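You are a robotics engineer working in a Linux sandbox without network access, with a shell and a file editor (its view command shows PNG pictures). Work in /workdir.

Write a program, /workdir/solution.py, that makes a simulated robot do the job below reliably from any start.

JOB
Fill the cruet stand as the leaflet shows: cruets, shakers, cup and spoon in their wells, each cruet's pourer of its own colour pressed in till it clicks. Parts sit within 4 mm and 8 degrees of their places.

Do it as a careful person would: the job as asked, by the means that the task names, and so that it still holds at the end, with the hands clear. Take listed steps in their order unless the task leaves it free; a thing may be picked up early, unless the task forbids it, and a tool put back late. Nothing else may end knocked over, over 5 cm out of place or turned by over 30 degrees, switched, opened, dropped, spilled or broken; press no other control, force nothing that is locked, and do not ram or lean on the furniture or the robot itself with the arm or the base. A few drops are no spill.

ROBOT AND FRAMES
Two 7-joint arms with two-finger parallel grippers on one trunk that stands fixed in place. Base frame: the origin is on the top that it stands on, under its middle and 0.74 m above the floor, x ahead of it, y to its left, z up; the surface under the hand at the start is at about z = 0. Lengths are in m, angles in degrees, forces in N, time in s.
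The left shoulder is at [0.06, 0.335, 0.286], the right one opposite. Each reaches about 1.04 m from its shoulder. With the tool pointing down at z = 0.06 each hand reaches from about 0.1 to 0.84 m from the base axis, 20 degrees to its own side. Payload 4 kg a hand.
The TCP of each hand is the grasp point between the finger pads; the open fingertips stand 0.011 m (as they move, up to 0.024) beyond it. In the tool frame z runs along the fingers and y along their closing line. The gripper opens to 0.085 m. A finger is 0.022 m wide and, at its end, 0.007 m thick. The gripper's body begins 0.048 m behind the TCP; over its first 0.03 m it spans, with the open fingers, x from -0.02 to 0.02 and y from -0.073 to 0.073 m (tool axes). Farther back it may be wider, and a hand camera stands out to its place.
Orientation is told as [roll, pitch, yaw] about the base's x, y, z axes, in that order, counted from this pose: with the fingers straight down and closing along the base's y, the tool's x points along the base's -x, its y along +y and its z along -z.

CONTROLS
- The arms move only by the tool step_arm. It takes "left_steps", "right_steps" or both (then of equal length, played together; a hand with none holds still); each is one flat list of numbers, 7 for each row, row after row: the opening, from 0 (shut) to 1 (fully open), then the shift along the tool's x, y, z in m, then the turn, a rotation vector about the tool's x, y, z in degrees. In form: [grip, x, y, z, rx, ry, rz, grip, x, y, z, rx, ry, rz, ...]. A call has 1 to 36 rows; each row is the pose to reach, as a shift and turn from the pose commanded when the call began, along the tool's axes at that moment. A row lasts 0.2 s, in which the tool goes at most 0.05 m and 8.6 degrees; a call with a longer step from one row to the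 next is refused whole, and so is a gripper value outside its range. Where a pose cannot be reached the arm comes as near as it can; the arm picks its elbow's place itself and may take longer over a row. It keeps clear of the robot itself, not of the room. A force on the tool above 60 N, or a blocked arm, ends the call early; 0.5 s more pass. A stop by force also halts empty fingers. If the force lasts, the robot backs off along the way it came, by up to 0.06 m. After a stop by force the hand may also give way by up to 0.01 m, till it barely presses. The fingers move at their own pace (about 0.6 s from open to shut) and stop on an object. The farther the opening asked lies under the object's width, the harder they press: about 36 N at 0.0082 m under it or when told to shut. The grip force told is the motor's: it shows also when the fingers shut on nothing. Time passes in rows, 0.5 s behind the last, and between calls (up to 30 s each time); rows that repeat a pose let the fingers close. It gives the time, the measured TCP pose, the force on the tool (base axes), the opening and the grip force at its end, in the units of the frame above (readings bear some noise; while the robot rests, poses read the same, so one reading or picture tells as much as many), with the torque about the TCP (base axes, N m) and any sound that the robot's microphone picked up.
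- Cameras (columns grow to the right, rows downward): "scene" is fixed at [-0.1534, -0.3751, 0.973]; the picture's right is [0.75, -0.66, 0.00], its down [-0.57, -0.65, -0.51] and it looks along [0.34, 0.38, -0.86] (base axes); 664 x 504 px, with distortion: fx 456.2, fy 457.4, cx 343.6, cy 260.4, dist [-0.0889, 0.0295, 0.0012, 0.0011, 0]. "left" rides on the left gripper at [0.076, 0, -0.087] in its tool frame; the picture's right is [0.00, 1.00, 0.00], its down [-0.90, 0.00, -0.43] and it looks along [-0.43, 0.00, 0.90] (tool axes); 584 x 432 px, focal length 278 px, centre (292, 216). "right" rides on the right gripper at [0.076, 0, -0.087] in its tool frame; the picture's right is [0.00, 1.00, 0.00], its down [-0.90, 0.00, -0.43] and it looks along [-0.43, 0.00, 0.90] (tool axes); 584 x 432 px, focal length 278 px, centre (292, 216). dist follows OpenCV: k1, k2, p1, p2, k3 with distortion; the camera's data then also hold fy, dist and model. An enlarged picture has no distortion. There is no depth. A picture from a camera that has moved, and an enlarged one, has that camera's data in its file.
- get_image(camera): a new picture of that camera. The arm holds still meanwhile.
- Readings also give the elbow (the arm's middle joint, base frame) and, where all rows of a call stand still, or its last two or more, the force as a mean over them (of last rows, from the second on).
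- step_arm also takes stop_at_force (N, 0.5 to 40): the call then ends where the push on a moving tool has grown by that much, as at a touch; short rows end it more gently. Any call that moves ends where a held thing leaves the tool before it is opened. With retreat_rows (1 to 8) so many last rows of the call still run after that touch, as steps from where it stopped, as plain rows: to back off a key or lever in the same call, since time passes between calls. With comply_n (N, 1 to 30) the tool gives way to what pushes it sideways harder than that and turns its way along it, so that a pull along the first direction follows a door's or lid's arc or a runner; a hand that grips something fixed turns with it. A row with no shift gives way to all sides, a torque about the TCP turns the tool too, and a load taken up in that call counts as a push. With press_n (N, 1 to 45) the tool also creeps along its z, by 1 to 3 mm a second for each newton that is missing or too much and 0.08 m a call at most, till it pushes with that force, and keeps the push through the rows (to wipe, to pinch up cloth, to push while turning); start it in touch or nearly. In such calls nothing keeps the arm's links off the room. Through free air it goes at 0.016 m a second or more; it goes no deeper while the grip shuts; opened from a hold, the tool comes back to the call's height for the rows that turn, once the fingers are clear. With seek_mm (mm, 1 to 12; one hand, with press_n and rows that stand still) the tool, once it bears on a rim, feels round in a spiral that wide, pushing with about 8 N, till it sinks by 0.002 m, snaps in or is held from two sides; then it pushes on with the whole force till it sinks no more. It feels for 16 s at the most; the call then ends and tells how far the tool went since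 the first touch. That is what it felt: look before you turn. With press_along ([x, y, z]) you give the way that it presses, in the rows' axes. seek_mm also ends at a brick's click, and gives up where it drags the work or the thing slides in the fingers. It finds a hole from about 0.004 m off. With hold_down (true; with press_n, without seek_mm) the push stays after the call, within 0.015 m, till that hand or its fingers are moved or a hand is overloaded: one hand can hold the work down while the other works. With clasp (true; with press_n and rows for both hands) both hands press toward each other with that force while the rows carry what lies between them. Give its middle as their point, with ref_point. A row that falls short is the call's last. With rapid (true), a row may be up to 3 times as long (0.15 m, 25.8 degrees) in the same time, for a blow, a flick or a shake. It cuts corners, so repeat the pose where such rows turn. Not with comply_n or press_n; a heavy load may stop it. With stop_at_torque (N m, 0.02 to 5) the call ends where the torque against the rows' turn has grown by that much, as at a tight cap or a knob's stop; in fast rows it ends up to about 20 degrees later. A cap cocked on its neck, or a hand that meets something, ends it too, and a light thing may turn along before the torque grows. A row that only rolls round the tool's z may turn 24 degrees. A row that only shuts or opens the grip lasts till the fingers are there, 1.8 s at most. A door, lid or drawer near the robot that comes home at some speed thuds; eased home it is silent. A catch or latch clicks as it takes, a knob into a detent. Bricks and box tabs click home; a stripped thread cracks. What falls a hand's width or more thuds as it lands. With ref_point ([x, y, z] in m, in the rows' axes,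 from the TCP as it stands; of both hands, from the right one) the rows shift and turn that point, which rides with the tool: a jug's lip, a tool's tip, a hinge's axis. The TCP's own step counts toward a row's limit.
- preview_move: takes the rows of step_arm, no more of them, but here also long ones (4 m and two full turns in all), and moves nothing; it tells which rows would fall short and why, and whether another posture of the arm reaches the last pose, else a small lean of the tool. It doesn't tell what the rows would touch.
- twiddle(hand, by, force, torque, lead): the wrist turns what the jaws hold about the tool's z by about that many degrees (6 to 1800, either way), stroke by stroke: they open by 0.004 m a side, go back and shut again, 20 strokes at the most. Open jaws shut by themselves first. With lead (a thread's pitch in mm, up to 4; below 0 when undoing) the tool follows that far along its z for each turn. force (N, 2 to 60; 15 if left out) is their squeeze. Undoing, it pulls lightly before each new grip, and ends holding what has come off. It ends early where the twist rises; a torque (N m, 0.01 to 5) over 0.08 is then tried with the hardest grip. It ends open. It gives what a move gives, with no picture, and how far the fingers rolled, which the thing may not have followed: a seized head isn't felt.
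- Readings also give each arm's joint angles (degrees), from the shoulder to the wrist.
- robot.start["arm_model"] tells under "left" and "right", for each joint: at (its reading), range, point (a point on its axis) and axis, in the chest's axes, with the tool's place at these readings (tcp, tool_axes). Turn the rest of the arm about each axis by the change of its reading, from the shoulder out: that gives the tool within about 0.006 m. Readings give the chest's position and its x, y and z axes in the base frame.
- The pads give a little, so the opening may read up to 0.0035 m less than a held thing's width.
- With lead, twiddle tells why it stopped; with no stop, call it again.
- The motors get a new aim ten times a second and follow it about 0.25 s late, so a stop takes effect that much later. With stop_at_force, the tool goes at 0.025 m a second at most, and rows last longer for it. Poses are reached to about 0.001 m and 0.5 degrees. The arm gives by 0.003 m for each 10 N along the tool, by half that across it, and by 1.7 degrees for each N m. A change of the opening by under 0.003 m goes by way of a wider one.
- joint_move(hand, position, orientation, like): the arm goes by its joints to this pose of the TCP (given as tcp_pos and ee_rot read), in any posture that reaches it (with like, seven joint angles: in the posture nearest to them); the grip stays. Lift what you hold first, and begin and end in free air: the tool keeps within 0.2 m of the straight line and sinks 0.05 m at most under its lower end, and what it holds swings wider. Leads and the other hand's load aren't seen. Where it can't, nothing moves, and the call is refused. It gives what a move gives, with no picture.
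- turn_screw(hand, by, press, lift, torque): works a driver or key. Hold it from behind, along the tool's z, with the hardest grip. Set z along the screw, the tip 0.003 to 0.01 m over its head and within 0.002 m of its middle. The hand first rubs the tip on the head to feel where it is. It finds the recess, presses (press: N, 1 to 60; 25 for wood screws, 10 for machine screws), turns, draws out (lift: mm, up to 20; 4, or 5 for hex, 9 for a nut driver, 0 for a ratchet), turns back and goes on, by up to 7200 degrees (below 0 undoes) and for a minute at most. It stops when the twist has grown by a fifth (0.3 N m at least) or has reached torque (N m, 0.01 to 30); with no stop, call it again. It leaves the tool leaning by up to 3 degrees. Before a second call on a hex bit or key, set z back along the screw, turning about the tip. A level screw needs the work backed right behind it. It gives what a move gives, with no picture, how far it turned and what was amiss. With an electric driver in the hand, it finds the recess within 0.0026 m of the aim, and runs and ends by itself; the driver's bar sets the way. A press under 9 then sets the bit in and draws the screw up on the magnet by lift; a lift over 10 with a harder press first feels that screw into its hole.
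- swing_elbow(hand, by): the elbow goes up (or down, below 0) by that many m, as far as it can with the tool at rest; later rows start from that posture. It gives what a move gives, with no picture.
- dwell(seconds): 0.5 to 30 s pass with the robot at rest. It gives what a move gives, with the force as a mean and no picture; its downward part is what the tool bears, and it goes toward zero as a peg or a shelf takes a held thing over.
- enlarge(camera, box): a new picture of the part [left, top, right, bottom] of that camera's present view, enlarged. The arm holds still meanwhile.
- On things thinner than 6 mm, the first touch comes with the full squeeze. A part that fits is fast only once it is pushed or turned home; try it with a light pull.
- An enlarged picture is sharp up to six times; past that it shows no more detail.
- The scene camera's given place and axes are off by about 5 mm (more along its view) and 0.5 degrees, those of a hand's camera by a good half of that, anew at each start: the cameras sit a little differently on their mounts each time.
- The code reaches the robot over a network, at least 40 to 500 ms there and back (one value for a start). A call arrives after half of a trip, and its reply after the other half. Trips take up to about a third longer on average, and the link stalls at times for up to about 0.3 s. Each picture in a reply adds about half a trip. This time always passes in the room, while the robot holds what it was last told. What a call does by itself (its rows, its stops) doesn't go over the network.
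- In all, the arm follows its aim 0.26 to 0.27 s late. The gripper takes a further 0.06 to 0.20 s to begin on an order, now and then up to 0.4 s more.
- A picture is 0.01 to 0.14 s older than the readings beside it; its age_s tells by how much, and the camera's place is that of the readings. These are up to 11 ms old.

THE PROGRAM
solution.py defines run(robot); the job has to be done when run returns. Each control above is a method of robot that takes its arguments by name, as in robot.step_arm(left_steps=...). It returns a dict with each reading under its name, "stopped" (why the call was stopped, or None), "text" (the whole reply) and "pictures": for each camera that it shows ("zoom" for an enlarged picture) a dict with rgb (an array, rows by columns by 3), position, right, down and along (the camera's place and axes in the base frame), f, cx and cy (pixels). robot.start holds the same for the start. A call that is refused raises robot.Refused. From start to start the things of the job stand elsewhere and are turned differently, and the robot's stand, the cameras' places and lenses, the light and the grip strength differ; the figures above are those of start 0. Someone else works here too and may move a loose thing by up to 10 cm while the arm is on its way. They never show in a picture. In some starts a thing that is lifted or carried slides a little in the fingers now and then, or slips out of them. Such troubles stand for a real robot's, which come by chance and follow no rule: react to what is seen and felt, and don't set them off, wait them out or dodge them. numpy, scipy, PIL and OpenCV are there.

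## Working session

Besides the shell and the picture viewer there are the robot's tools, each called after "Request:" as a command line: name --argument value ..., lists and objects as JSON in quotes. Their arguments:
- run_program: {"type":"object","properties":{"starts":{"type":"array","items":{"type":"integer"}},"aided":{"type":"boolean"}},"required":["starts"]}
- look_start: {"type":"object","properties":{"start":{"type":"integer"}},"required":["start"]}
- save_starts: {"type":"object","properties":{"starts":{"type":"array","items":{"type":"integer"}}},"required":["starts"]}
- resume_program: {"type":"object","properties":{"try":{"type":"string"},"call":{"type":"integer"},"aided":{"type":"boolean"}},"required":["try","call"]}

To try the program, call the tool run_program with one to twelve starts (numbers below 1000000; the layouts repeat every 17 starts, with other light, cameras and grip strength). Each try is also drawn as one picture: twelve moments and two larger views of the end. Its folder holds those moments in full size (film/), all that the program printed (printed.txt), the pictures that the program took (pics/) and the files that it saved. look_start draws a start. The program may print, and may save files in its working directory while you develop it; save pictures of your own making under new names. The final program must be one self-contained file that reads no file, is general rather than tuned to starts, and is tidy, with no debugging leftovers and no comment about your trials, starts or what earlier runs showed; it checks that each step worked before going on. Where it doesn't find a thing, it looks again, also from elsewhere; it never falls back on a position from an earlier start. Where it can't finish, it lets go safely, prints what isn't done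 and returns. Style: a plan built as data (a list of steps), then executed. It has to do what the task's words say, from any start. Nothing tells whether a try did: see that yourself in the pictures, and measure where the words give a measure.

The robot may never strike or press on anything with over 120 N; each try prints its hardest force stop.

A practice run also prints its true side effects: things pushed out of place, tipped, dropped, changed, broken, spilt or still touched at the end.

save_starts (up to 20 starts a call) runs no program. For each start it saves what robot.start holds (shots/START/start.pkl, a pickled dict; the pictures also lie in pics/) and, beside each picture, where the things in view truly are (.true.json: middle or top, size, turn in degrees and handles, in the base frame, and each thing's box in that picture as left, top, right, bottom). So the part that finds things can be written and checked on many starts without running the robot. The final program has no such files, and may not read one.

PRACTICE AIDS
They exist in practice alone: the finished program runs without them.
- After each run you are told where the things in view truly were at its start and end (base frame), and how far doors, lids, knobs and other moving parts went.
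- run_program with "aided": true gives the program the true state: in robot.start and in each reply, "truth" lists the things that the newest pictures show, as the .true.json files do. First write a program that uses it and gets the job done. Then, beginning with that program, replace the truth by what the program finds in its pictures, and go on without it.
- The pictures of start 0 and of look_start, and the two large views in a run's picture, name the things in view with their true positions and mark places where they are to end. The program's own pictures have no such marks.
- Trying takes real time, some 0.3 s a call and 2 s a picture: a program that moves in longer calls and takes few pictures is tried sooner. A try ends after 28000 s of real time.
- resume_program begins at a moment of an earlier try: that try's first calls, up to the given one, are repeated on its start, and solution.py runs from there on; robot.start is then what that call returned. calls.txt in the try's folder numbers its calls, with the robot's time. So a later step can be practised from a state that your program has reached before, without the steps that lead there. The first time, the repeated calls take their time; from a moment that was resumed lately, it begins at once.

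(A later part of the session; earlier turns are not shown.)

```bash
cd /workdir && ls -la && ls dev && wc -l dev/*.py && cat build.sh
```

```text
total 304
drwxr-xr-x  9 agent agent   4096 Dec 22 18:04 .
drwxr-xr-x 22 root  root    4096 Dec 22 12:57 ..
-rwxr-xr-x  1 agent agent    214 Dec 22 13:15 build.sh
-rw-r--r--  1 agent agent    273 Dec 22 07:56 data.py
drwxr-xr-x  2 agent agent   4096 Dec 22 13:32 dev
drwxr-xr-x  2 agent agent   4096 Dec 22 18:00 dev_017
-rw-r--r--  1 agent agent   4597 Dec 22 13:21 dv.py
-rwxr-xr-x  1 agent agent    346 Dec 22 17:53 lg.sh
-rw-r--r--  1 agent agent   3984 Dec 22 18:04 mock.py
-rw-r--r--  1 agent agent    770 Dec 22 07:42 mont.py
-rwxr-xr-x  1 agent agent    191 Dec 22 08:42 par.sh
drwxr-xr-x  2 agent agent   4096 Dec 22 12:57 pics
-rw-r--r--  1 agent agent   2301 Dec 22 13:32 rp.py
drwxr-xr-x 44 agent agent   4096 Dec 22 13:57 runs
drwxr-xr-x 19 agent agent   4096 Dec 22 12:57 shots
-rw-r--r--  1 agent agent 102048 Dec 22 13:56 solution.py
drwxr-xr-x  3 agent agent   4096 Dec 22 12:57 start0
-rw-r--r--  1 agent agent    664 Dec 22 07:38 survey.py
-rw-r--r--  1 agent agent    776 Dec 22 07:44 t1.py
-rw-r--r--  1 agent agent   1066 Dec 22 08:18 t10.py
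-rw-r--r--  1 agent agent   1568 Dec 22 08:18 t11.py
-rw-r--r--  1 agent agent   3090 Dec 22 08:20 t12.py
-rw-r--r--  1 agent agent   1985 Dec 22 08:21 t13.py
-rw-r--r--  1 agent agent    570 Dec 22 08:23 t14.py
-rw-r--r--  1 agent agent   1016 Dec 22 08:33 t15.py
-rw-r--r--  1 agent agent    356 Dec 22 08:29 t16.py
-rw-r--r--  1 agent agent   1153 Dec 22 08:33 t17.py
-rw-r--r--  1 agent agent    872 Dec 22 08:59 t18.py
-rw-r--r--  1 agent agent    575 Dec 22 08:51 t19.py
-rw-r--r--  1 agent agent   1138 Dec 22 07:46 t2.py
-rw-r--r--  1 agent agent    850 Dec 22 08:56 t20.py
-rw-r--r--  1 agent agent    907 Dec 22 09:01 t21.py
-rw-r--r--  1 agent agent    817 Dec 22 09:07 t22.py
-rw-r--r--  1 agent agent   1075 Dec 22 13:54 t23.py
-rw-r--r--  1 agent agent    744 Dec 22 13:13 t24.py
-rw-r--r--  1 agent agent   1320 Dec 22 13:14 t25.py
-rw-r--r--  1 agent agent   1635 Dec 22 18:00 t26.py
-rw-r--r--  1 agent agent   1308 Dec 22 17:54 t27.py
-rw-r--r--  1 agent agent    315 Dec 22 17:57 t28.py
-rw-r--r--  1 agent agent    709 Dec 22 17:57 t29.py
-rw-r--r--  1 agent agent   1115 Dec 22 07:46 t3.py
-rw-r--r--  1 agent agent    751 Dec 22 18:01 t31.py
-rw-r--r--  1 agent agent   3384 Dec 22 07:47 t4.py
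-rw-r--r--  1 agent agent    429 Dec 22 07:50 t5.py
-rw-r--r--  1 agent agent    808 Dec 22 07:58 t6.py
-rw-r--r--  1 agent agent    913 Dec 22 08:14 t7.py
-rw-r--r--  1 agent agent    911 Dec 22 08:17 t8.py
-rw-r--r--  1 agent agent   1088 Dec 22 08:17 t9.py
drwxr-xr-x  2 agent agent   4096 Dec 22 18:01 tmp
base0.py
collect1.py
kin0.py
p1_base.py
p2_shapes.py
p3_arm.py
p4_vision.py
p5_find.py
p6_move.py
p7_plan.py
p8_job.py
phys1_body.py
scratch_head.py
x_debug.py
x_margin.py
    52 dev/base0.py
   131 dev/collect1.py
    51 dev/kin0.py
   100 dev/p1_base.py
   189 dev/p2_shapes.py
   145 dev/p3_arm.py
   218 dev/p4_vision.py
   321 dev/p5_find.py
   323 dev/p6_move.py
   237 dev/p7_plan.py
   527 dev/p8_job.py
    62 dev/phys1_body.py
   106 dev/scratch_head.py
   203 dev/x_debug.py
    42 dev/x_margin.py
  2707 total
#!/bin/bash
# build.sh [extra files]: concatenates the pieces into solution.py
cd /workdir; cat dev/p[0-9]_*.py "$@" > solution.py; python -c "import ast;ast.parse(open('solution.py').read())" && wc -l solution.py
```

```bash
cd /workdir && cat mock.py && cat dev/x_debug.py
```

```text
"""kinematic mock: runs the Job's logic with oracle perception.  python mock.py [-r] layouts..."""
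import dv
from dv import *
class MView:
    def __init__(s,arm): s.pose=arm.tool@arm.lens.mount; s.f=278; s.lens=arm.lens
    def sees(s,p,t=()): return np.ones(len(p),bool)
class Mock:
    class Refused(Exception): pass
    def __init__(s,S): s.start=S; s.clock=0; s.job=None; s.calls=0
    def out(s,arm,q,w=None,stopped=None,heard=None):
        setq(arm,q); s.calls+=1
        if w is not None: arm.readings[arm.hand+'_width']=w
        return dict(stopped=stopped,heard=heard)
    def dwell(s,seconds): s.clock+=seconds+.5; return dict(stopped=None)
    def joint_move(s,hand,position,orientation,like):
        a=s.job.arms[HANDS.index(hand)]; s.clock+=np.abs(a.posture-like).max()/20+1.2
        tool=frame(position,Rotation.from_euler('xyz',orientation,degrees=True).as_matrix()@DOWN)
        return s.out(a,a.kinematics.follow(np.array(like),tool))
    def step_arm(s,left_steps=None,right_steps=None,stop_at_force=None,**k):
        a=s.job.arms[left_steps is None]; rows=np.reshape(left_steps or right_steps,(-1,7)); t0,q=a.tool,a.posture; stop=None
        for r in rows:
            t=t0@frame(r[1:4],from_vector(np.radians(r[4:]))); q=a.kinematics.follow(q,t); s.clock+=.2
            if a.load is not None and stop_at_force and s.floor is not None and (t@a.load.pose)[2,3]<s.floor and t[2,3]<t0[2,3]-1e-4: stop='touch'; break
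        if a.kinematics.slack(q)<0: print('   LIMIT',a.hand,np.round(q))
        s.clock+=.8; return s.out(a,q,max(rows[-1,0]*FULL_OPENING,s.block[a.hand]),stop,'snap' if stop else None)
def mock(i,change=None,names=None,verbose=False):
    room,arms,parts=world(i); S=arms[0].robot.start; R=Mock(S); job=R.job=Job(R); R.block=dict(left=0,right=0); R.floor=None; notes=[]
    Arm.picture=lambda s,*a,**k: MView(s)
    dv.fit=lambda t,*a,**k:t; dv.support=lambda *a:0.5; dv.polish=lambda t,*a:(0.5,t); dv.labelled=lambda t,*a:(t,1); dv.in_fingers=lambda t,*a:(0.5,t); dv.settle=dv.polish
    job.refresh=lambda *a:None
    def close_on(arm,part,grasp,dig=0): R.block[arm.hand]=grasp.width; R.floor=None; Job.close_on(job,arm,part,grasp,dig)
    def lower(arm,goal,depth): R.floor=goal[2,3]; r=Job.lower(job,arm,goal,depth); R.floor=None; return r
    def let_go(arm): Job.let_go(job,arm); R.block[arm.hand]=0
    def put(arm,rest,to_seat=True):
        n,g=arm.load.name,arm.grasp; r=Job.put(job,arm,rest,to_seat)
        if not r or n=='spoon': notes.append('%s%s:%s%.0f/%.0f'%(n[:3],'' if r else '>rest',arm.hand[0],angle(g.tool[:3,2],-EZ),g.width*1e3))
        return r
    def measure(arm):
        r=Job.measure_load(job,arm)
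        if not r: notes.append('nowatch:'+arm.load.name[:3])
        else:
            sight=unit(arm.held.centre-r[0].pose[:3,3]); W.append((np.degrees(np.arccos(abs(sight@arm.tool[:3,1]))),angle(sight,-EZ)))
        return r
    W=[]; job.close_on,job.lower,job.let_go,job.put,job.measure_load=close_on,lower,let_go,put,measure
    dv.print=lambda *a: notes.append('!'+str(a[0])[:60]); t0=time.time()
    try:
        for arm in job.arms: arm.move(shifted(arm.tool,EZ*max(0.4-arm.tool[2,3],0)),pace=0.03)
        n=len(job.overview()) if not change else 8
        if n<8: notes.append('views%d'%n)
    except Mishap as e: notes.append('SURVEY '+str(e))
    job.things.update(room.things); job.room.bounds=room.bounds; job.room.unseen_height=0
    if change: change(job)
    for step,ns in PLAN[1:]:
        if names is None or step=='seat': getattr(job,step)([n for n in ns if names is None or n in names])
    if names is None: job.finish()
    W=np.array(W or [(0,0)])
    print(i,'sim%.0f cpu%.0f'%(R.clock,time.time()-t0),'watch %.0f/%.0f'%(np.median(W[:,0]),W[:,0].max()),'' if names is None or set(names)<=job.seated else 'FAIL',' '.join(list(dict.fromkeys(notes))[:9]).replace('!The cruet stand is filled.','OK'),flush=True)
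    return job
if __name__=='__main__':
    for i in sys.argv[1:]: mock(int(i))


# ================================================================ development logging (not part of the final program)
import functools, pickle, time, traceback
_log = open("log.txt", "w", buffering=1)
_state = dict(clock=0, truth={}, stack=[], views=0, job=None)
_dump = open("views.pkl", "wb")
_TRUE = {"cup": "steel mixing cup", "spoon": "steel tablespoon", "stand": "cruet stand"}
np.set_printoptions(precision=1, suppress=True, linewidth=200)
_print = print


def _say(*a):
    _log.write("%6.1f %s%s\n" % (_state["clock"], " " * len(_state["stack"]), " ".join(str(x) for x in a)))


def print(*a):
    _say("PRINT", *a)
    seen = _state.setdefault("printed", set())
    if str(a[0]) not in seen and (len(seen) < 7 or str(a[0]).startswith(("Not", "The"))):
        _print("%.0fs" % _state["clock"], *(str(x)[:110] for x in a))
    seen.add(str(a[0]))


def _err(thing):
    t = _state["truth"].get(_TRUE.get(thing.name, thing.name))
    if t is None or thing.pose is None:
        return ""
    tilt = angle(thing.pose[:3, 2], EZ)
    if thing.shape is SPOON:
        tilt = angle(-thing.pose[:3, 1], EZ)
    return " err%s tilt %.0f/%s yaw %.0f/%s" % ((thing.centre - t["centre"]) * 1e3, tilt, t["tilt"], heading(thing.pose), t["yaw"])


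def _show(x):
    if isinstance(x, Thing):
        return x.name if x.pose is None else "%s@%s%s" % (x.name, np.round(x.centre * 1e3), _err(x))
    if isinstance(x, Pick):
        return "Pick(%s c%.1f slant%.0f w%.0f z%.0f rest%s)" % (x.arm.hand, x.cost, angle(x.grasp.tool[:3, 2], -EZ), x.grasp.width * 1e3, x.grasp.tool[2, 3] * 1e3, None if x.rest is None else np.round(x.rest[:3, 3] * 1e3))
    if isinstance(x, Place):
        return "Place(c%.1f %s yaw%.0f)" % (x.cost, np.round(x.goal[:3, 3] * 1e3), heading(x.goal))
    if isinstance(x, Arm):
        return x.hand
    if isinstance(x, View):
        return "v%d" % x.number
    if isinstance(x, (list, tuple)):
        if len(x) > 4 and isinstance(x[0], (str, View)):
            return "[%s..%s]" % (_show(x[0]), _show(x[-1]))
        return "[" + ",".join(_show(y) for y in x) + "]"
    if isinstance(x, np.ndarray) and x.shape == (4, 4):
        return "P%s" % np.round(x[:3, 3] * 1e3)
    if isinstance(x, (float, np.floating)):
        return "%.2f" % x
    return str(x)[:40] if isinstance(x, (str, bool, np.bool_, int, type(None))) else "."


def _wrap(cls, name, enter=True, after=None):
    inner = getattr(cls, name)

    @functools.wraps(inner)
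    def outer(self, *a, **k):
        if enter:
            _say(">", name, *map(_show, a))
        _state["stack"].append(name)
        t0 = time.process_time()
        try:
            r = inner(self, *a, **k)
        finally:
            _state["stack"].pop()
        more = after(self, r, *a) if after else ""
        if r is not None or more or not enter:
            _say("<", name, _show(a[0]) if a and not enter else "", "=", _show(r), more, "cpu%.0f" % (time.process_time() - t0))
        return r
    setattr(cls, name, outer)


def _record(kind, **data):
    pickle.dump(dict(kind=kind, clock=_state["clock"], stack=list(_state["stack"]), **data), _dump)
    _dump.flush()


def _snapshot(job):
    return dict(things={n: t.pose for n, t in job.things.items()}, seated=set(job.seated), bounds=job.room.bounds.copy(),
                loads={a.hand: (a.load.name, a.load.pose) for a in job.arms if a.load is not None}, truth=dict(_state["truth"]),
                readings={k: v for k, v in job.arms[0].readings.items() if k.startswith(HANDS)})


class _Spy:
    def __init__(self, robot):
        self.robot, self.start, self.Refused = robot, robot.start, robot.Refused

    def __getattr__(self, name):
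        def call(**k):
            try:
                r = getattr(self.robot, name)(**k)
            except self.Refused as e:
                _say("REFUSED", name, str(e)[:100], np.round(k.get("like", [])), "from", [np.round(a.posture) for a in _state["job"].arms if a.hand == k.get("hand")])
                raise
            _state["clock"] = r.get("clock", _state["clock"])
            _state["truth"].update({t["name"]: t for t in r.get("truth") or []})
            _state["calls"] = _state.get("calls", 0) + 1
            if name in ("get_image", "enlarge"):
                _state["picture"] = r["pictures"]["zoom" if name == "enlarge" else k["camera"]]
            h = k.get("hand") or ("left" if "left_steps" in k else "right")
            opts = {a: b for a, b in k.items() if a in ("stop_at_force", "press_n", "seek_mm")}
            if opts or r.get("stopped") or r.get("heard"):
                _say("call", _state["calls"], name, opts, np.array(r[h + "_tcp_pos"]) * 1e3, "F", r[h + "_ft_force"], "w%.1f" % (r[h + "_width"] * 1e3),
                     "heard:%s" % r["heard"] if r.get("heard") else "", ("STOP " + ("touch" if "changed by as much" in r["stopped"] else r["stopped"][:160])) if r.get("stopped") else "")
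            return r
        return call


_picture, _balance = Arm.picture, Lens.balance


def _picture2(self, *a, **k):
    view = _picture(self, *a, **k)
    view.number = _state["views"]
    _state["views"] += 1
    p = dict(_state["picture"])
    p["rgb"] = cv2.imencode(".png", np.asarray(p["rgb"], np.uint8))[1].tobytes()
    _record("view", number=view.number, picture=p, hand=self.hand, tool=view.tool, body=view.body, mount=self.lens.mount, stretch=self.lens.stretch,
            balance=getattr(self.lens, "balanced", None), call=_state["calls"], **_snapshot(_state["job"]))
    return view


def _balance2(self, wood, doubt=1.0):
    self.balanced = wood, doubt
    _balance(self, wood, doubt)


Arm.picture, Lens.balance = _picture2, _balance2
_support, _polish, _find_part = support, polish, find_part


def support(thing, views, others):
    s = _support(thing, views, others)
    if _state["stack"] and _state["stack"][-1] in ("take", "sitting", "check_stand") and not _state.get("quiet"):
        _say("support", _show(thing), _show(views), "%.2f" % s)
    _state["best"] = max(_state.get("best", 0), s)
    return s


def _quiet(f):
    def g(*a, **k):
        outer, _state["quiet"] = _state.get("quiet"), True
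        r = f(*a, **k)
        _state["quiet"] = outer
        if not outer:
            _say(f.__name__, _show(a[1]), _show(r))
        return r
    return g


polish, find_part, find_furniture, labelled = map(_quiet, (polish, find_part, find_furniture, labelled))
_measure = Job.measure_load


def _measure2(self, arm):
    before, _state["best"] = arm.held, 0
    _measure(self, arm)
    _say("load v%d best %.2f moved %s %.1fdeg w%.1f" % (_state["views"] - 1, _state["best"], (arm.held.centre - before.centre) * 1e3, apart(before.pose, arm.held.pose)[1], arm.width * 1e3), _show(arm.held))


Job.measure_load = _measure2
for _n in ("survey", "make_room", "seat", "face_labels", "inspect", "finish", "bring", "take", "put", "lower", "let_go", "set_aside", "clear_round", "overview", "calibrate", "free_hands", "look"):
    _wrap(Job, _n)
for _n in ("sitting", "check_stand", "choose_place", "measure_load", "refresh"):
    _wrap(Job, _n, False)
_wrap(Job, "search", True, lambda s, r, names, v: "\n        ".join([""] + [_show(s.things[n]) if n in s.things else n + " MISSING" for n in names]))
_wrap(Job, "read_labels", True, lambda s, r, *a: " ".join("%s %.1f/%.0f" % (n[:3], e, wrap(_state["truth"][n]["yaw"] - _state["truth"]["cruet stand"]["yaw"]) if _state["truth"] else 0) for n, e in s.label_errors.items()))
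_wrap(Planner, "way", False)
_run, _init = run, Job.__init__


def _init2(self, robot):
    _init(self, robot)
    _state["job"] = self


Job.__init__ = _init2


def run(robot):
    try:
        _run(_Spy(robot))
    except Exception:
        _log.write(traceback.format_exc())
        _print(traceback.format_exc()[-500:])
    job, T = _state["job"], _state["truth"]
    _record("end", **_snapshot(job))
    if "cruet stand" in T:
        stand, bad = flat(*T["cruet stand"]["centre"][:2], T["cruet stand"]["yaw"]), []
        things = {"stand": job.furniture[0].at(stand)}
        for n in ORDER:
            things[n] = job.parts[n].at(job.seat_of(n, things)[0])
            t = T.get(_TRUE.get(n, n))
            if t:
                e, yaw = norm(things[n].centre - t["centre"]) * 1e3, wrap(t["yaw"] - T["cruet stand"]["yaw"])
                _say("FINAL", n, "%.1f" % e, t["tilt"], yaw)
                if e > 3 or n in CRUETS and abs(yaw) > 5 or n != "spoon" and t["tilt"] > 4:
                    bad.append("%s %.0fmm t%s y%.0f" % (n, e, t["tilt"], yaw))
        _print("truth:", bad or "all good", "cpu %.0f views %d" % (time.process_time(), _state["views"]))
```

```bash
cd /workdir && cat dev/p1_base.py dev/p3_arm.py dev/p6_move.py
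```

```text
"""Fill the cruet stand as its leaflet shows."""
import collections
import contextlib
import copy
import itertools

import cv2
import numpy as np
from scipy import ndimage
from scipy.spatial import ConvexHull
from scipy.spatial.transform import Rotation

MM = 0.001
EX, EY, EZ = np.eye(3)
SKEW = np.cross(np.eye(3)[:, None], np.eye(3)).transpose(0, 2, 1)


# ---------------------------------------------------------------- poses

def norm(v):
    return np.sqrt(np.einsum("...i,...i", v, v))


def unit(v):
    v = np.asarray(v, float)
    return v / (norm(v)[..., None] + 1e-12)


def turn(axis, degrees):
    """Rotation matrices about one axis, for one angle or an array of them."""
    k = SKEW @ unit(axis)
    a = np.radians(degrees)[..., None, None]
    return np.eye(3) + np.sin(a) * k + (1 - np.cos(a)) * (k @ k)


def from_vector(v):
    return Rotation.from_rotvec(v).as_matrix()


def to_vector(rotation):
    return Rotation.from_matrix(rotation).as_rotvec()


def angle(a, b):
    return np.degrees(np.arccos(np.clip(np.sum(unit(a) * unit(b), -1), -1, 1)))


def wrap(degrees):
    return (degrees + 180) % 360 - 180


def frame(position=(0, 0, 0), rotation=np.eye(3)):
    """4 x 4 poses; both arguments may be arrays of many."""
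    position, rotation = np.asarray(position, float), np.asarray(rotation, float)
    pose = np.zeros(np.broadcast_shapes(position.shape[:-1], rotation.shape[:-2]) + (4, 4))
    pose[..., :3, :3], pose[..., :3, 3], pose[..., 3, 3] = rotation, position, 1
    return pose


def flat(x, y, yaw=0.0, z=0.0):
    return frame(np.stack(np.broadcast_arrays(x, y, z), -1), turn(EZ, yaw))


def heading(pose):
    return np.degrees(np.arctan2(pose[..., 1, 0], pose[..., 0, 0]))


def inverse(pose):
    back = np.swapaxes(pose[..., :3, :3], -1, -2)
    return frame(-(back @ pose[..., :3, 3:])[..., 0], back)


def carry(pose, points):
    """Points (n x 3) of a frame, in the frame that holds it; for one pose or many."""
    return points @ np.swapaxes(pose[..., :3, :3], -1, -2) + pose[..., None, :3, 3]


def local(pose, points):
    return (points - pose[:3, 3]) @ pose[:3, :3]


def shifted(pose, shift):
    return frame(pose[..., :3, 3] + shift, pose[..., :3, :3])


def between(a, b, share):
    """Poses on the straight way from a to b."""
    share = np.asarray(share, float)[:, None]
    spin = to_vector(b[:3, :3] @ a[:3, :3].T)
    return frame(a[:3, 3] + share * (b[:3, 3] - a[:3, 3]), from_vector(share * spin) @ a[:3, :3])


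def apart(a, b):
    """Distance and angle between two poses."""
    return norm(a[:3, 3] - b[:3, 3]), np.degrees(norm(to_vector(a[:3, :3].T @ b[:3, :3])))


def grid(*axes):
    return np.stack(np.meshgrid(*axes, indexing="ij"), -1).reshape(-1, len(axes))



# ---------------------------------------------------------------- the robot's own body
# A capsule is a row of two end points and a radius.

HANDS = ("left", "right")
DOWN = np.diag([-1.0, 1.0, -1.0])
FULL_OPENING = 85 * MM
TRUNK = np.array([(0, 0, 10, 0, 0, 40, 52), (50, -6, 102, -95, -6, 102, 22), (50, 6, 102, -95, 6, 102, 22),
                  (0, 0, 110, -190, 0, 800, 20)]) * MM


def other(hand):
    return HANDS[hand == "left"]


def fingertip(width):
    """How far the fingertips stand beyond the TCP at this opening."""
    return np.sqrt((57.15 * MM) ** 2 - (width / 2 - 6 * MM) ** 2) - 33.15 * MM


def finger_capsules(width):
    h, t = width / 2 / MM, fingertip(width) / MM
    bend_y, bend_z = np.interp(h, [0, 42.5], [56, 62]), np.interp(h, [0, 42.5], [-60, -88])
    one = np.array(
        [(x, h + 3.5, t - 3, x, h + 3.5, t - 36, 3.5) for x in (-8, 0, 8)]
        + [(x, h + 7, t - 14, x, h + 9, t - 38, 6) for x in (-5.5, 5.5)]
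        + [(x, h + 9, t - 45, x, 13, -72, 8) for x in (-11, 11)]
        + [(0, h + 12, t - 44, 0, h + 22, t - 50, 11), (0, h + 22, t - 50, 0, bend_y, bend_z, 11),
           (0, bend_y, bend_z, 0, 31, -88, 11)])
    return np.vstack([one, one * [1, -1, 1, 1, -1, 1, 1]]) * MM


PALM = np.array([(0, -24, -68, 0, 24, -68, 21), (0, -24, -88, 0, 24, -88, 23), (0, 0, -120, 0, 0, -150, 42),
                 (-41, 0, -92, -41, 0, -105, 20)]) * MM
CAMERA_BODY = np.array([(81, 0, -97, 50, 0, -120, 22), (56, -28, -150, 56, 28, -150, 27)]) * MM
BULK = np.array([(0, -50, -70, 0, 50, -70, 28), (0, 0, 0, 0, 0, -150, 40), (75, 0, -100, 50, 0, -150, 38)]) * MM


def placed(pose, capsules):
    return np.hstack([carry(pose, capsules[:, :3]), carry(pose, capsules[:, 3:6]), capsules[:, 6:]])


def beads(capsules):
    """Spheres (rows of a centre and a radius) that fill capsules."""
    rows = []
    for capsule in capsules:
        a, b, radius = capsule[:3], capsule[3:6], capsule[6]
        count = int(np.ceil(norm(b - a) / max(radius, 7 * MM))) + 1
        rows.append(np.column_stack([np.linspace(a, b, count), np.full(count, radius)]))
    return np.vstack(rows)


def hand_capsules(width):
    return np.vstack([finger_capsules(width), PALM, CAMERA_BODY])


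def hand_beads(width):
    """The gripper as spheres, with a margin on its body."""
    return np.vstack([beads(finger_capsules(width)), beads(np.vstack([PALM, CAMERA_BODY])) + [0, 0, 0, 5 * MM]])


class Kinematics:
    """One arm's joints, with the wrist always bent the same way; every method takes many postures at once."""
    LINK_RADII = np.array([52, 56, 50, 46]) * MM

    def __init__(self, start, hand):
        model = start["arm_model"][hand]
        chest = frame(start["chest position"], np.transpose(start["chest axes"]))
        self.rest, self.limits = np.array(model["at"]), np.array(model["range"])
        self.limits[5, 0] = 6
        self.points = carry(chest, np.array(model["point"]))
        self.axes = unit(model["axis"]) @ chest[:3, :3].T
        self.tool = chest @ frame(model["tcp"], np.transpose(model["tool_axes"]))
        points, axes, self.upright = self.forward(np.zeros(7))
        self.signs = np.sign(axes @ (EY + EZ))
        self.shoulder = np.append(points[0, :2], points[1, 2])
        self.upper, self.fore, self.hand = np.diff([*points[1::2, 2], self.upright[2, 3]])

    def forward(self, q):
        """Points on the joints' axes, these axes, and the tool's pose."""
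        a, skews = np.radians(q - self.rest)[..., None, None], np.moveaxis(SKEW @ self.axes.T, -1, 0)
        spins = np.eye(3) + np.sin(a) * skews + (1 - np.cos(a)) * (skews @ skews)
        moves = frame(self.points - (spins @ self.points[..., None])[..., 0], spins)
        for i in range(1, 7):
            moves[..., i, :, :] = moves[..., i - 1, :, :] @ moves[..., i, :, :]
        points, axes = ((moves[..., :3, :3] @ v[..., None])[..., 0] for v in (self.points, self.axes))
        return points + moves[..., :3, 3], axes, moves[..., 6, :, :] @ self.tool

    def skeleton(self, q):
        """Foot, shoulder, elbow, wrist and flange, and the tool's pose."""
        points, _, tool = self.forward(q)
        fixed = np.broadcast_to([self.shoulder * [1, 1, 0], self.shoulder], q.shape[:-1] + (2, 3))
        flange = carry(tool, np.array([[0, 0, -0.16]]))
        return np.concatenate([fixed, points[..., 3:6:2, :], flange], -2), tool

    def capsules(self, q):
        joints = self.skeleton(q)[0]
        return np.column_stack([joints[:-1], joints[1:], self.LINK_RADII])

    def follow(self, q, goal, rounds=3):
        """The postures that the arm slides into on its way from q to nearby tool poses."""
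        for _ in range(rounds):
            points, axes, tool = self.forward(q)
            rates = np.concatenate([np.cross(axes, tool[..., None, :3, 3] - points), axes], -1)
            error = np.concatenate([goal[..., :3, 3] - tool[..., :3, 3],
                                    np.cross(tool[..., :3, :3], goal[..., :3, :3], axis=-2).sum(-1) / 2], -1)
            pull = np.linalg.solve(np.swapaxes(rates, -1, -2) @ rates + 1e-5 * np.eye(6), error[..., None])
            q = q + np.degrees(rates @ pull)[..., 0]
        return q

    def slack(self, q):
        """Degrees left to the nearest joint limit."""
        return np.minimum(q - self.limits[:, 0], self.limits[:, 1] - q).min(-1)

    def may_reach(self, goal):
        span = norm(goal[..., :3, 3] - self.hand * goal[..., :3, 2] - self.shoulder)
        return (span > 0.25) & (span < self.upper + self.fore - 0.012)

    def postures(self, goal, swings=np.arange(-75, 76, 15)):
        """All postures for one tool pose, with the elbow swung by these angles from the top."""
        if not self.may_reach(goal):
            return np.zeros((0, 7))
        wrist = goal[:3, 3] - self.hand * goal[:3, 2] - self.shoulder
        span, along = norm(wrist), unit(wrist)
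        foot = (self.upper ** 2 - self.fore ** 2 + span ** 2) / (2 * span)
        top = unit(EZ - along[2] * along) * np.sqrt(self.upper ** 2 - foot ** 2)
        elbow = foot * along + turn(along, swings) @ top

        def aim(direction, side):
            return (np.degrees(np.arctan2(side * direction[:, 1], side * direction[:, 0])),
                    side * angle(direction, EZ))

        found = []
        for shoulder_side in (1, -1):
            q1, q2 = aim(elbow, shoulder_side)
            spin = turn(EZ, q1) @ turn(EY, q2)
            q3, q4 = aim(np.einsum("nji,nj->ni", spin, wrist - elbow), 1)
            left = np.swapaxes(spin @ turn(EZ, q3) @ turn(EY, q4), 1, 2) @ goal[:3, :3] @ self.upright[:3, :3].T
            q5, q6 = aim(left[:, :, 2], self.signs[5])
            q7 = aim(left[:, 2] * [-1, 1, 1], self.signs[5])[0]
            found.append(np.stack([q1, q2, q3, q4, q5, q6, q7], 1) * self.signs)
        q = np.vstack(found)
        q = self.follow(q[self.slack(q) > 0], goal, 2)
        return q[(self.slack(q) > 3) & (norm(self.forward(q)[2][:, :3, 3] - goal[:3, 3]) < MM)]


# ---------------------------------------------------------------- moving

class Mishap(Exception):
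    """Something went otherwise than planned; the step may be tried again."""


class Refusal(Mishap):
    """The robot would not do what it was told, and has not moved."""


class NoWay(Mishap):
    """An arm cannot get where it should."""


Grasp = collections.namedtuple("Grasp", "tool width cost")


class Room:
    """What is known of the walls and of the things on the table."""

    def __init__(self):
        self.things, self.fixtures = {}, TRUNK
        self.bounds = np.array([[0.0, -0.435], [0.68, 0.8]])
        self.unseen_height = 0.27

    def admit(self, body):
        """Take in an arm as it stands at first: its foot stays there, and no wall is where it is."""
        self.fixtures = np.vstack([self.fixtures, body[:1]])
        self.bounds[0, 1] = min(self.bounds[0, 1], (body[:, [1, 4]] - body[:, 6:]).min())
        self.bounds[1, 0] = max(self.bounds[1, 0], (body[:, [0, 3]] + body[:, 6:]).max())

    def without(self, *names):
        return [thing for name, thing in self.things.items() if name not in names]

    def gaps(self, points, things, most=0.07):
        walls = np.minimum(points[..., 1] - self.bounds[0, 1], self.bounds[1, 0] - points[..., 0])
        return np.minimum(clearance(points, things, most), walls)

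    def around(self, place, reach):
        return np.clip(place[:2] + np.array([[-reach], [reach]]), self.bounds[0] + 5 * MM, self.bounds[1] - 5 * MM)

    def hand_gaps(self, tools, spheres, things):
        """For each tool pose, the least clearance of these spheres of the tool's frame."""
        points = carry(tools, spheres[:, :3])
        gaps = np.minimum(self.gaps(points, things), points[..., 2] - self.unseen_height)
        if points[..., 0].min() < 0.2:
            gaps = np.minimum(gaps, capsule_gaps(points, self.fixtures) - 9 * MM)
        return (gaps - spheres[:, 3]).min(-1)


def capsule_gaps(points, capsules):
    """Distance from points (..., n, 3) to the nearest of some capsules (..., k, 7)."""
    starts, spans = capsules[..., :3], capsules[..., 3:6] - capsules[..., :3]
    lengths = np.sum(spans ** 2, -1)[..., None, :]
    along = points @ np.swapaxes(spans, -1, -2) - np.sum(starts * spans, -1)[..., None, :]
    squares = (norm(points)[..., None] ** 2 - 2 * points @ np.swapaxes(starts, -1, -2) + norm(starts)[..., None, :] ** 2)
    shares = np.clip(along / lengths, 0, 1)
    return (np.sqrt(np.abs(squares - shares * (2 * along - shares * lengths))) - capsules[..., None, :, 6]).min(-1)


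class Arm:
    """One arm with its gripper and camera: what it can reach, and its moves."""
    BULK_BEADS = beads(BULK)
    STAND_OFF = np.array([0, 0, 0, 0, 0, 0, 25]) * MM

    def __init__(self, robot, hand, readings, room):
        self.robot, self.hand, self.readings, self.room = robot, hand, readings, room
        self.kinematics = Kinematics(robot.start, hand)
        self.lens = Lens(robot.start["pictures"][hand], self.tool)
        self.random = np.random.default_rng(0)
        self.opening, self.load, self.sounds, self.partner = FULL_OPENING, None, [], None
        self.parking, self.parked_body, self.dead_ends = None, None, np.zeros((0, 7))
        room.admit(self.body())

    def reading(self, name):
        return np.array(self.readings[f"{self.hand}_{name}"], float)

    @property
    def tool(self):
        spin = Rotation.from_euler("xyz", self.reading("ee_rot"), degrees=True).as_matrix()
        return frame(self.reading("tcp_pos"), spin @ DOWN)

    @property
    def posture(self):
        return self.reading("joint angles")

    @property
    def width(self):
        return float(np.clip(self.reading("width"), 0, FULL_OPENING))

    @property
    def held(self):
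        """The load, which is kept in the tool's frame, where it now is."""
        return self.load.at(self.tool @ self.load.pose)

    @property
    def grasp(self):
        return Grasp(inverse(self.load.pose), self.width, 0)

    @property
    def parked(self):
        return bool(apart(self.tool, self.parking[0])[0] < 0.02)

    def body(self, q=None, hand=BULK):
        """Capsules round the arm and its hand."""
        tool = self.tool if q is None else self.kinematics.forward(q)[2]
        return np.vstack([self.kinematics.capsules(self.posture if q is None else q), placed(tool, hand)])

    def load_capsules(self):
        if self.load is None:
            return np.zeros((0, 7))
        skin = self.load.shape.skin
        return placed(self.held.pose, np.array([[0, 0, 0, 0, 0, skin[:, 2].max(), norm(skin[:, :2]).max()]]))

    def obstacle(self):
        """What the other arm has to keep clear of: an empty hand is parked first, one with a load stays."""
        return self.parked_body if self.load is None else np.vstack([self.body(), self.load_capsules()]) + self.STAND_OFF

    def spheres(self):
        """The hand and its load."""
        hand = hand_beads(self.width)
        return hand if self.load is None else np.vstack([hand, np.pad(self.load.skin, ((0, 0), (0, 1)))])

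    def link_gaps(self, joints, tools, things, partner_body):
        """For each skeleton, the room that the arm has to spare against the things, the walls and the robot."""
        links = (joints[:, 1:4, None] + np.diff(joints, axis=1)[:, 1:, None] * np.linspace(0, 1, 8)[:, None]).reshape(-1, 24, 3)
        radii = np.repeat(Kinematics.LINK_RADII[1:], 8)
        margins = np.repeat([20 * MM, 20 * MM, 6 * MM], 8)
        room = (self.room.gaps(links, things, 0.12) - radii - margins)[:, 2:].min(1)
        points, radii = np.hstack([links, carry(tools, self.BULK_BEADS[:, :3])]), np.append(radii, self.BULK_BEADS[:, 3])
        upper_arm = np.concatenate([joints[:, 1:2], joints[:, 2:3], np.full((len(joints), 1, 1), radii[0])], -1)
        return np.minimum.reduce([room, (capsule_gaps(points, partner_body[1:]) - radii).min(1) - 25 * MM,
                                  (capsule_gaps(points[:, 15:], upper_arm) - radii[15:]).min(1) - 20 * MM,
                                  (capsule_gaps(links, self.room.fixtures) - radii[:24])[:, 3:].min(1) - 12 * MM])

    def posture_for(self, tools, things, near=None, partner_body=None):
        """The cost and the best posture in which to begin a short way through these tool poses, or None."""
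        kinematics = self.kinematics
        if not kinematics.may_reach(np.array(tools)).all():
            return None
        partner_body = self.partner.obstacle() if partner_body is None else partner_body
        first = q = kinematics.postures(tools[0])
        costs = np.abs(q - (self.posture if near is None else near)).max(1, initial=0) / 70
        costs += 8 * np.sum(np.abs(q[:, None] - self.dead_ends).max(2) < 40, 1)
        for i, tool in enumerate(tools):
            if not len(q):
                return None
            q, before = kinematics.follow(q, tool, 2) if i else q, q
            joints, poses = kinematics.skeleton(q)
            slack, gaps = kinematics.slack(q), self.link_gaps(joints, poses, things, partner_body)
            costs = costs + (np.maximum(22 - slack, 0) / 8 + np.maximum(0.035 - gaps, 0) / 0.02
                             + 4 * (0.71 - joints[:, 2, 2])) / len(tools)
            turning = apart(tools[i - 1], tool)[1] if i else 0
            good = (slack > 4) & (gaps > 0) & (np.abs(q - before).max(1) < 30 + turning)
            first, q, costs = first[good], q[good], costs[good]
        return (costs.min(), first[costs.argmin()]) if len(q) else None

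    def order(self, control, **arguments):
        try:
            reply = getattr(self.robot, control)(**arguments)
        except self.robot.Refused as refusal:
            raise Refusal(f"{control} was refused: {refusal}") from None
        self.readings.update(reply)
        self.sounds.append(reply.get("heard"))
        if self.load is not None and self.width < 3 * MM:
            lost, self.load = self.held, None
            self.room.things[lost.name] = lost.at(shifted(lost.pose, -EZ * lost.low[2]))
            self.order("dwell", seconds=3)
            raise Mishap(f"the {lost.name} slipped out of the fingers")
        return reply

    def travel(self, tool, posture):
        """Go to a tool pose in free air by the joints, with the other arm out of the way."""
        if tool is not self.parking[0] and self.partner.load is None:
            self.partner.park()
        for stride, direct in ((45, True), (20, True), (20, False), (12, False)):
            if not (way := Router(self, posture).way(direct)):
                break
            stops = [q for a, b in itertools.pairwise(way) for q in steps(a, b, stride)[1:]]
            with contextlib.suppress(Refusal):
                for q in stops[:-1]:
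                    self.swing(self.kinematics.forward(q)[2], q)
                self.swing(tool, posture)
                self.order("dwell", seconds=0.5)
                return
        self.dead_ends = np.vstack([self.dead_ends, posture])
        raise NoWay(f"the {self.hand} arm finds no way")

    def swing(self, tool, posture):
        angles = Rotation.from_matrix(tool[:3, :3] @ DOWN).as_euler("xyz", degrees=True)
        reply = self.order("joint_move", hand=self.hand, position=tool[:3, 3].tolist(),
                           orientation=angles.tolist(), like=posture.tolist())
        if reply["stopped"]:
            self.order("dwell", seconds=0.6)
            raise Mishap(f"the {self.hand} arm stopped on its way: {reply['stopped']}")

    def rows(self, rows, **options):
        rows = np.column_stack([np.full(len(rows), self.opening / FULL_OPENING), rows])
        return self.order("step_arm", **{f"{self.hand}_steps": rows.ravel().tolist()}, **options)

    def move(self, tool, pace=0.02, **options):
        """Go straight to a nearby tool pose."""
        step = inverse(self.tool) @ tool
        row = np.append(step[:3, 3], np.degrees(to_vector(step[:3, :3])))
        count = int(min(max(norm(row[:3]) / pace, norm(row[3:]) / 7), 32)) + 1
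        return self.rows(np.minimum(np.arange(1, count + 3) / count, 1)[:, None] * row, **options)

    def rise(self, height, pace=5 * MM, force=15):
        """Go straight up, or down if the height is below 0, till a touch of this force."""
        return self.move(shifted(self.tool, EZ * height), pace, stop_at_force=force)

    def arrive(self, tool):
        """Go straight to a nearby tool pose in free air, closely."""
        for _ in range(3):
            distance, turning = apart(self.tool, tool)
            if distance < 0.35 * MM and turning < 0.25:
                return
            self.move(tool)
        if apart(self.tool, tool)[0] > 3 * MM:
            raise Mishap(f"the {self.hand} arm falls short")

    def set_opening(self, width):
        self.opening = min(width, FULL_OPENING)
        if abs(self.opening - self.width) > 2 * MM:
            self.rows(np.zeros((1, 6)))
            self.order("dwell", seconds=0.5)

    def park(self):
        if not self.parked:
            self.travel(*self.parking)

    def picture(self, of=None, spare=1.35):
        """A view through the hand's camera; enlarged round some points, if they are given."""
        body = np.vstack([TRUNK, self.partner.body(hand=hand_capsules(self.partner.width)),
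                          self.kinematics.capsules(self.posture)[:3], placed(self.tool, hand_capsules(self.width)[:-2])])
        if of is None:
            body = np.vstack([body, self.load_capsules(), self.partner.load_capsules()])
            return View(self.robot.get_image(camera=self.hand)["pictures"][self.hand], self.lens, self.tool, body)
        eye = (self.tool @ self.lens.mount)[:3, 3]
        body = body[capsule_gaps(eye[None], body[:, None])[:, 0] < norm(of - eye).max()]
        pixels = self.lens.pixels(self.tool, of)
        size = self.lens.size * np.clip(spare * np.max(np.ptp(pixels, axis=0) / self.lens.size), 0.2, 1)
        corner = np.clip((pixels.min(0) + pixels.max(0) - size) / 2, 0, self.lens.size - size)
        box = np.rint(np.append(corner, corner + size)).astype(int).tolist()
        return View(self.robot.enlarge(camera=self.hand, box=box)["pictures"]["zoom"], self.lens, self.tool, body)


def steps(a, b, stride):
    return np.linspace(a, b, int(np.abs(b - a).max() / stride) + 2)


class Router:
    """Finds postures from an arm's present one to a goal, such that the joints may go straight between them."""
    MARGIN = 18 * MM

    def __init__(self, arm, goal):
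        self.arm, self.kinematics, self.ends = arm, arm.kinematics, np.array([arm.posture, goal])
        self.spheres, self.things = arm.spheres(), arm.room.without()
        self.partner_body = np.vstack([arm.partner.body(), arm.partner.load_capsules()])
        self.tight = np.minimum(self.spare(self.ends), 0) - 2 * MM

    def spare(self, q):
        joints, tools = self.kinematics.skeleton(q)
        return np.stack([self.arm.room.hand_gaps(tools, self.spheres, self.things) - self.MARGIN,
                         self.arm.link_gaps(joints, tools, self.things, self.partner_body),
                         (self.kinematics.slack(q) - 3) * MM], 1)

    def free(self, q):
        """Which postures have room; near an end that has little, little will do."""
        gone = np.abs(q[:, None] - self.ends).max(2)[..., None]
        return (self.spare(q) > np.minimum(self.tight + 0.2 * MM * gone, 0).min(1)).all(1)

    def clear(self, *way):
        q = np.vstack([steps(a, b, 2) for a, b in itertools.pairwise(way)])
        return all(self.free(q[i::4]).all() for i in range(min(4, len(q))))

    def raised(self, q, height):
        """The posture with the hand and its load lifted, if need be, to this height."""
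        for _ in range(3):
            tool = self.kinematics.forward(q)[2]
            lack = height - (carry(tool, self.spheres[:, :3])[:, 2] - self.spheres[:, 3]).min()
            q = self.kinematics.follow(q, shifted(tool, EZ * min(lack, 0.12))) if lack > 0 else q
        return q

    def way(self, direct):
        """A way, or None. The direct ones go up, across and down; a load stays as low as it can."""
        start, goal = self.ends
        heights = (0.15, 0.2, 0.26, 0.32, 0.09, 0) if self.arm.load is None else (0.05, 0.08, 0.11, 0.155, 0.2, 0.26, 0)
        for height in heights if direct else ():
            way = [start, self.raised(start, height), self.raised(goal, height), goal]
            if self.clear(*way):
                return [start] + [b for a, b in itertools.pairwise(way) if np.abs(b - a).max() > 1e-3]
        way = self.search()
        for _ in range(40 if way else 0):
            i, j = sorted(self.arm.random.choice(len(way), 2, replace=False))
            if j > i + 1 and self.clear(way[i], way[j]):
                del way[i + 1:j]
        return way

    def grow(self, tree, aim, reach):
        """Extend a tree of ways from its nearest end towards a posture; the new way, if it got anywhere."""
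        way = tree[norm(np.array([way[-1] for way in tree]) - aim).argmin()]
        q = steps(way[-1], aim, 2)[1:reach]
        if count := np.append(self.free(q), False).argmin():
            tree.append(way + [q[count - 1]])
        return tree[-1] if count else None

    def search(self):
        """Grow random trees from both ends till they meet."""
        random, trees = self.arm.random, [[[end]] for end in self.ends]
        for attempt in range(900):
            side = attempt % 2
            if random.random() < 0.4:
                aim = trees[side][random.integers(len(trees[side]))][-1] + random.normal(0, 12, 7)
            else:
                aim = np.average(self.ends, 0, random.random(2)) + random.normal(0, min(12 + attempt / 6, 55), 7)
            if first := self.grow(trees[side], self.raised(aim, random.uniform(0, 0.25)), 20):
                second = self.grow(trees[1 - side], first[-1], 60)
                if second and np.allclose(first[-1], second[-1]):
                    return (first + second[-2::-1])[::-1 if side else 1]
        return None
```

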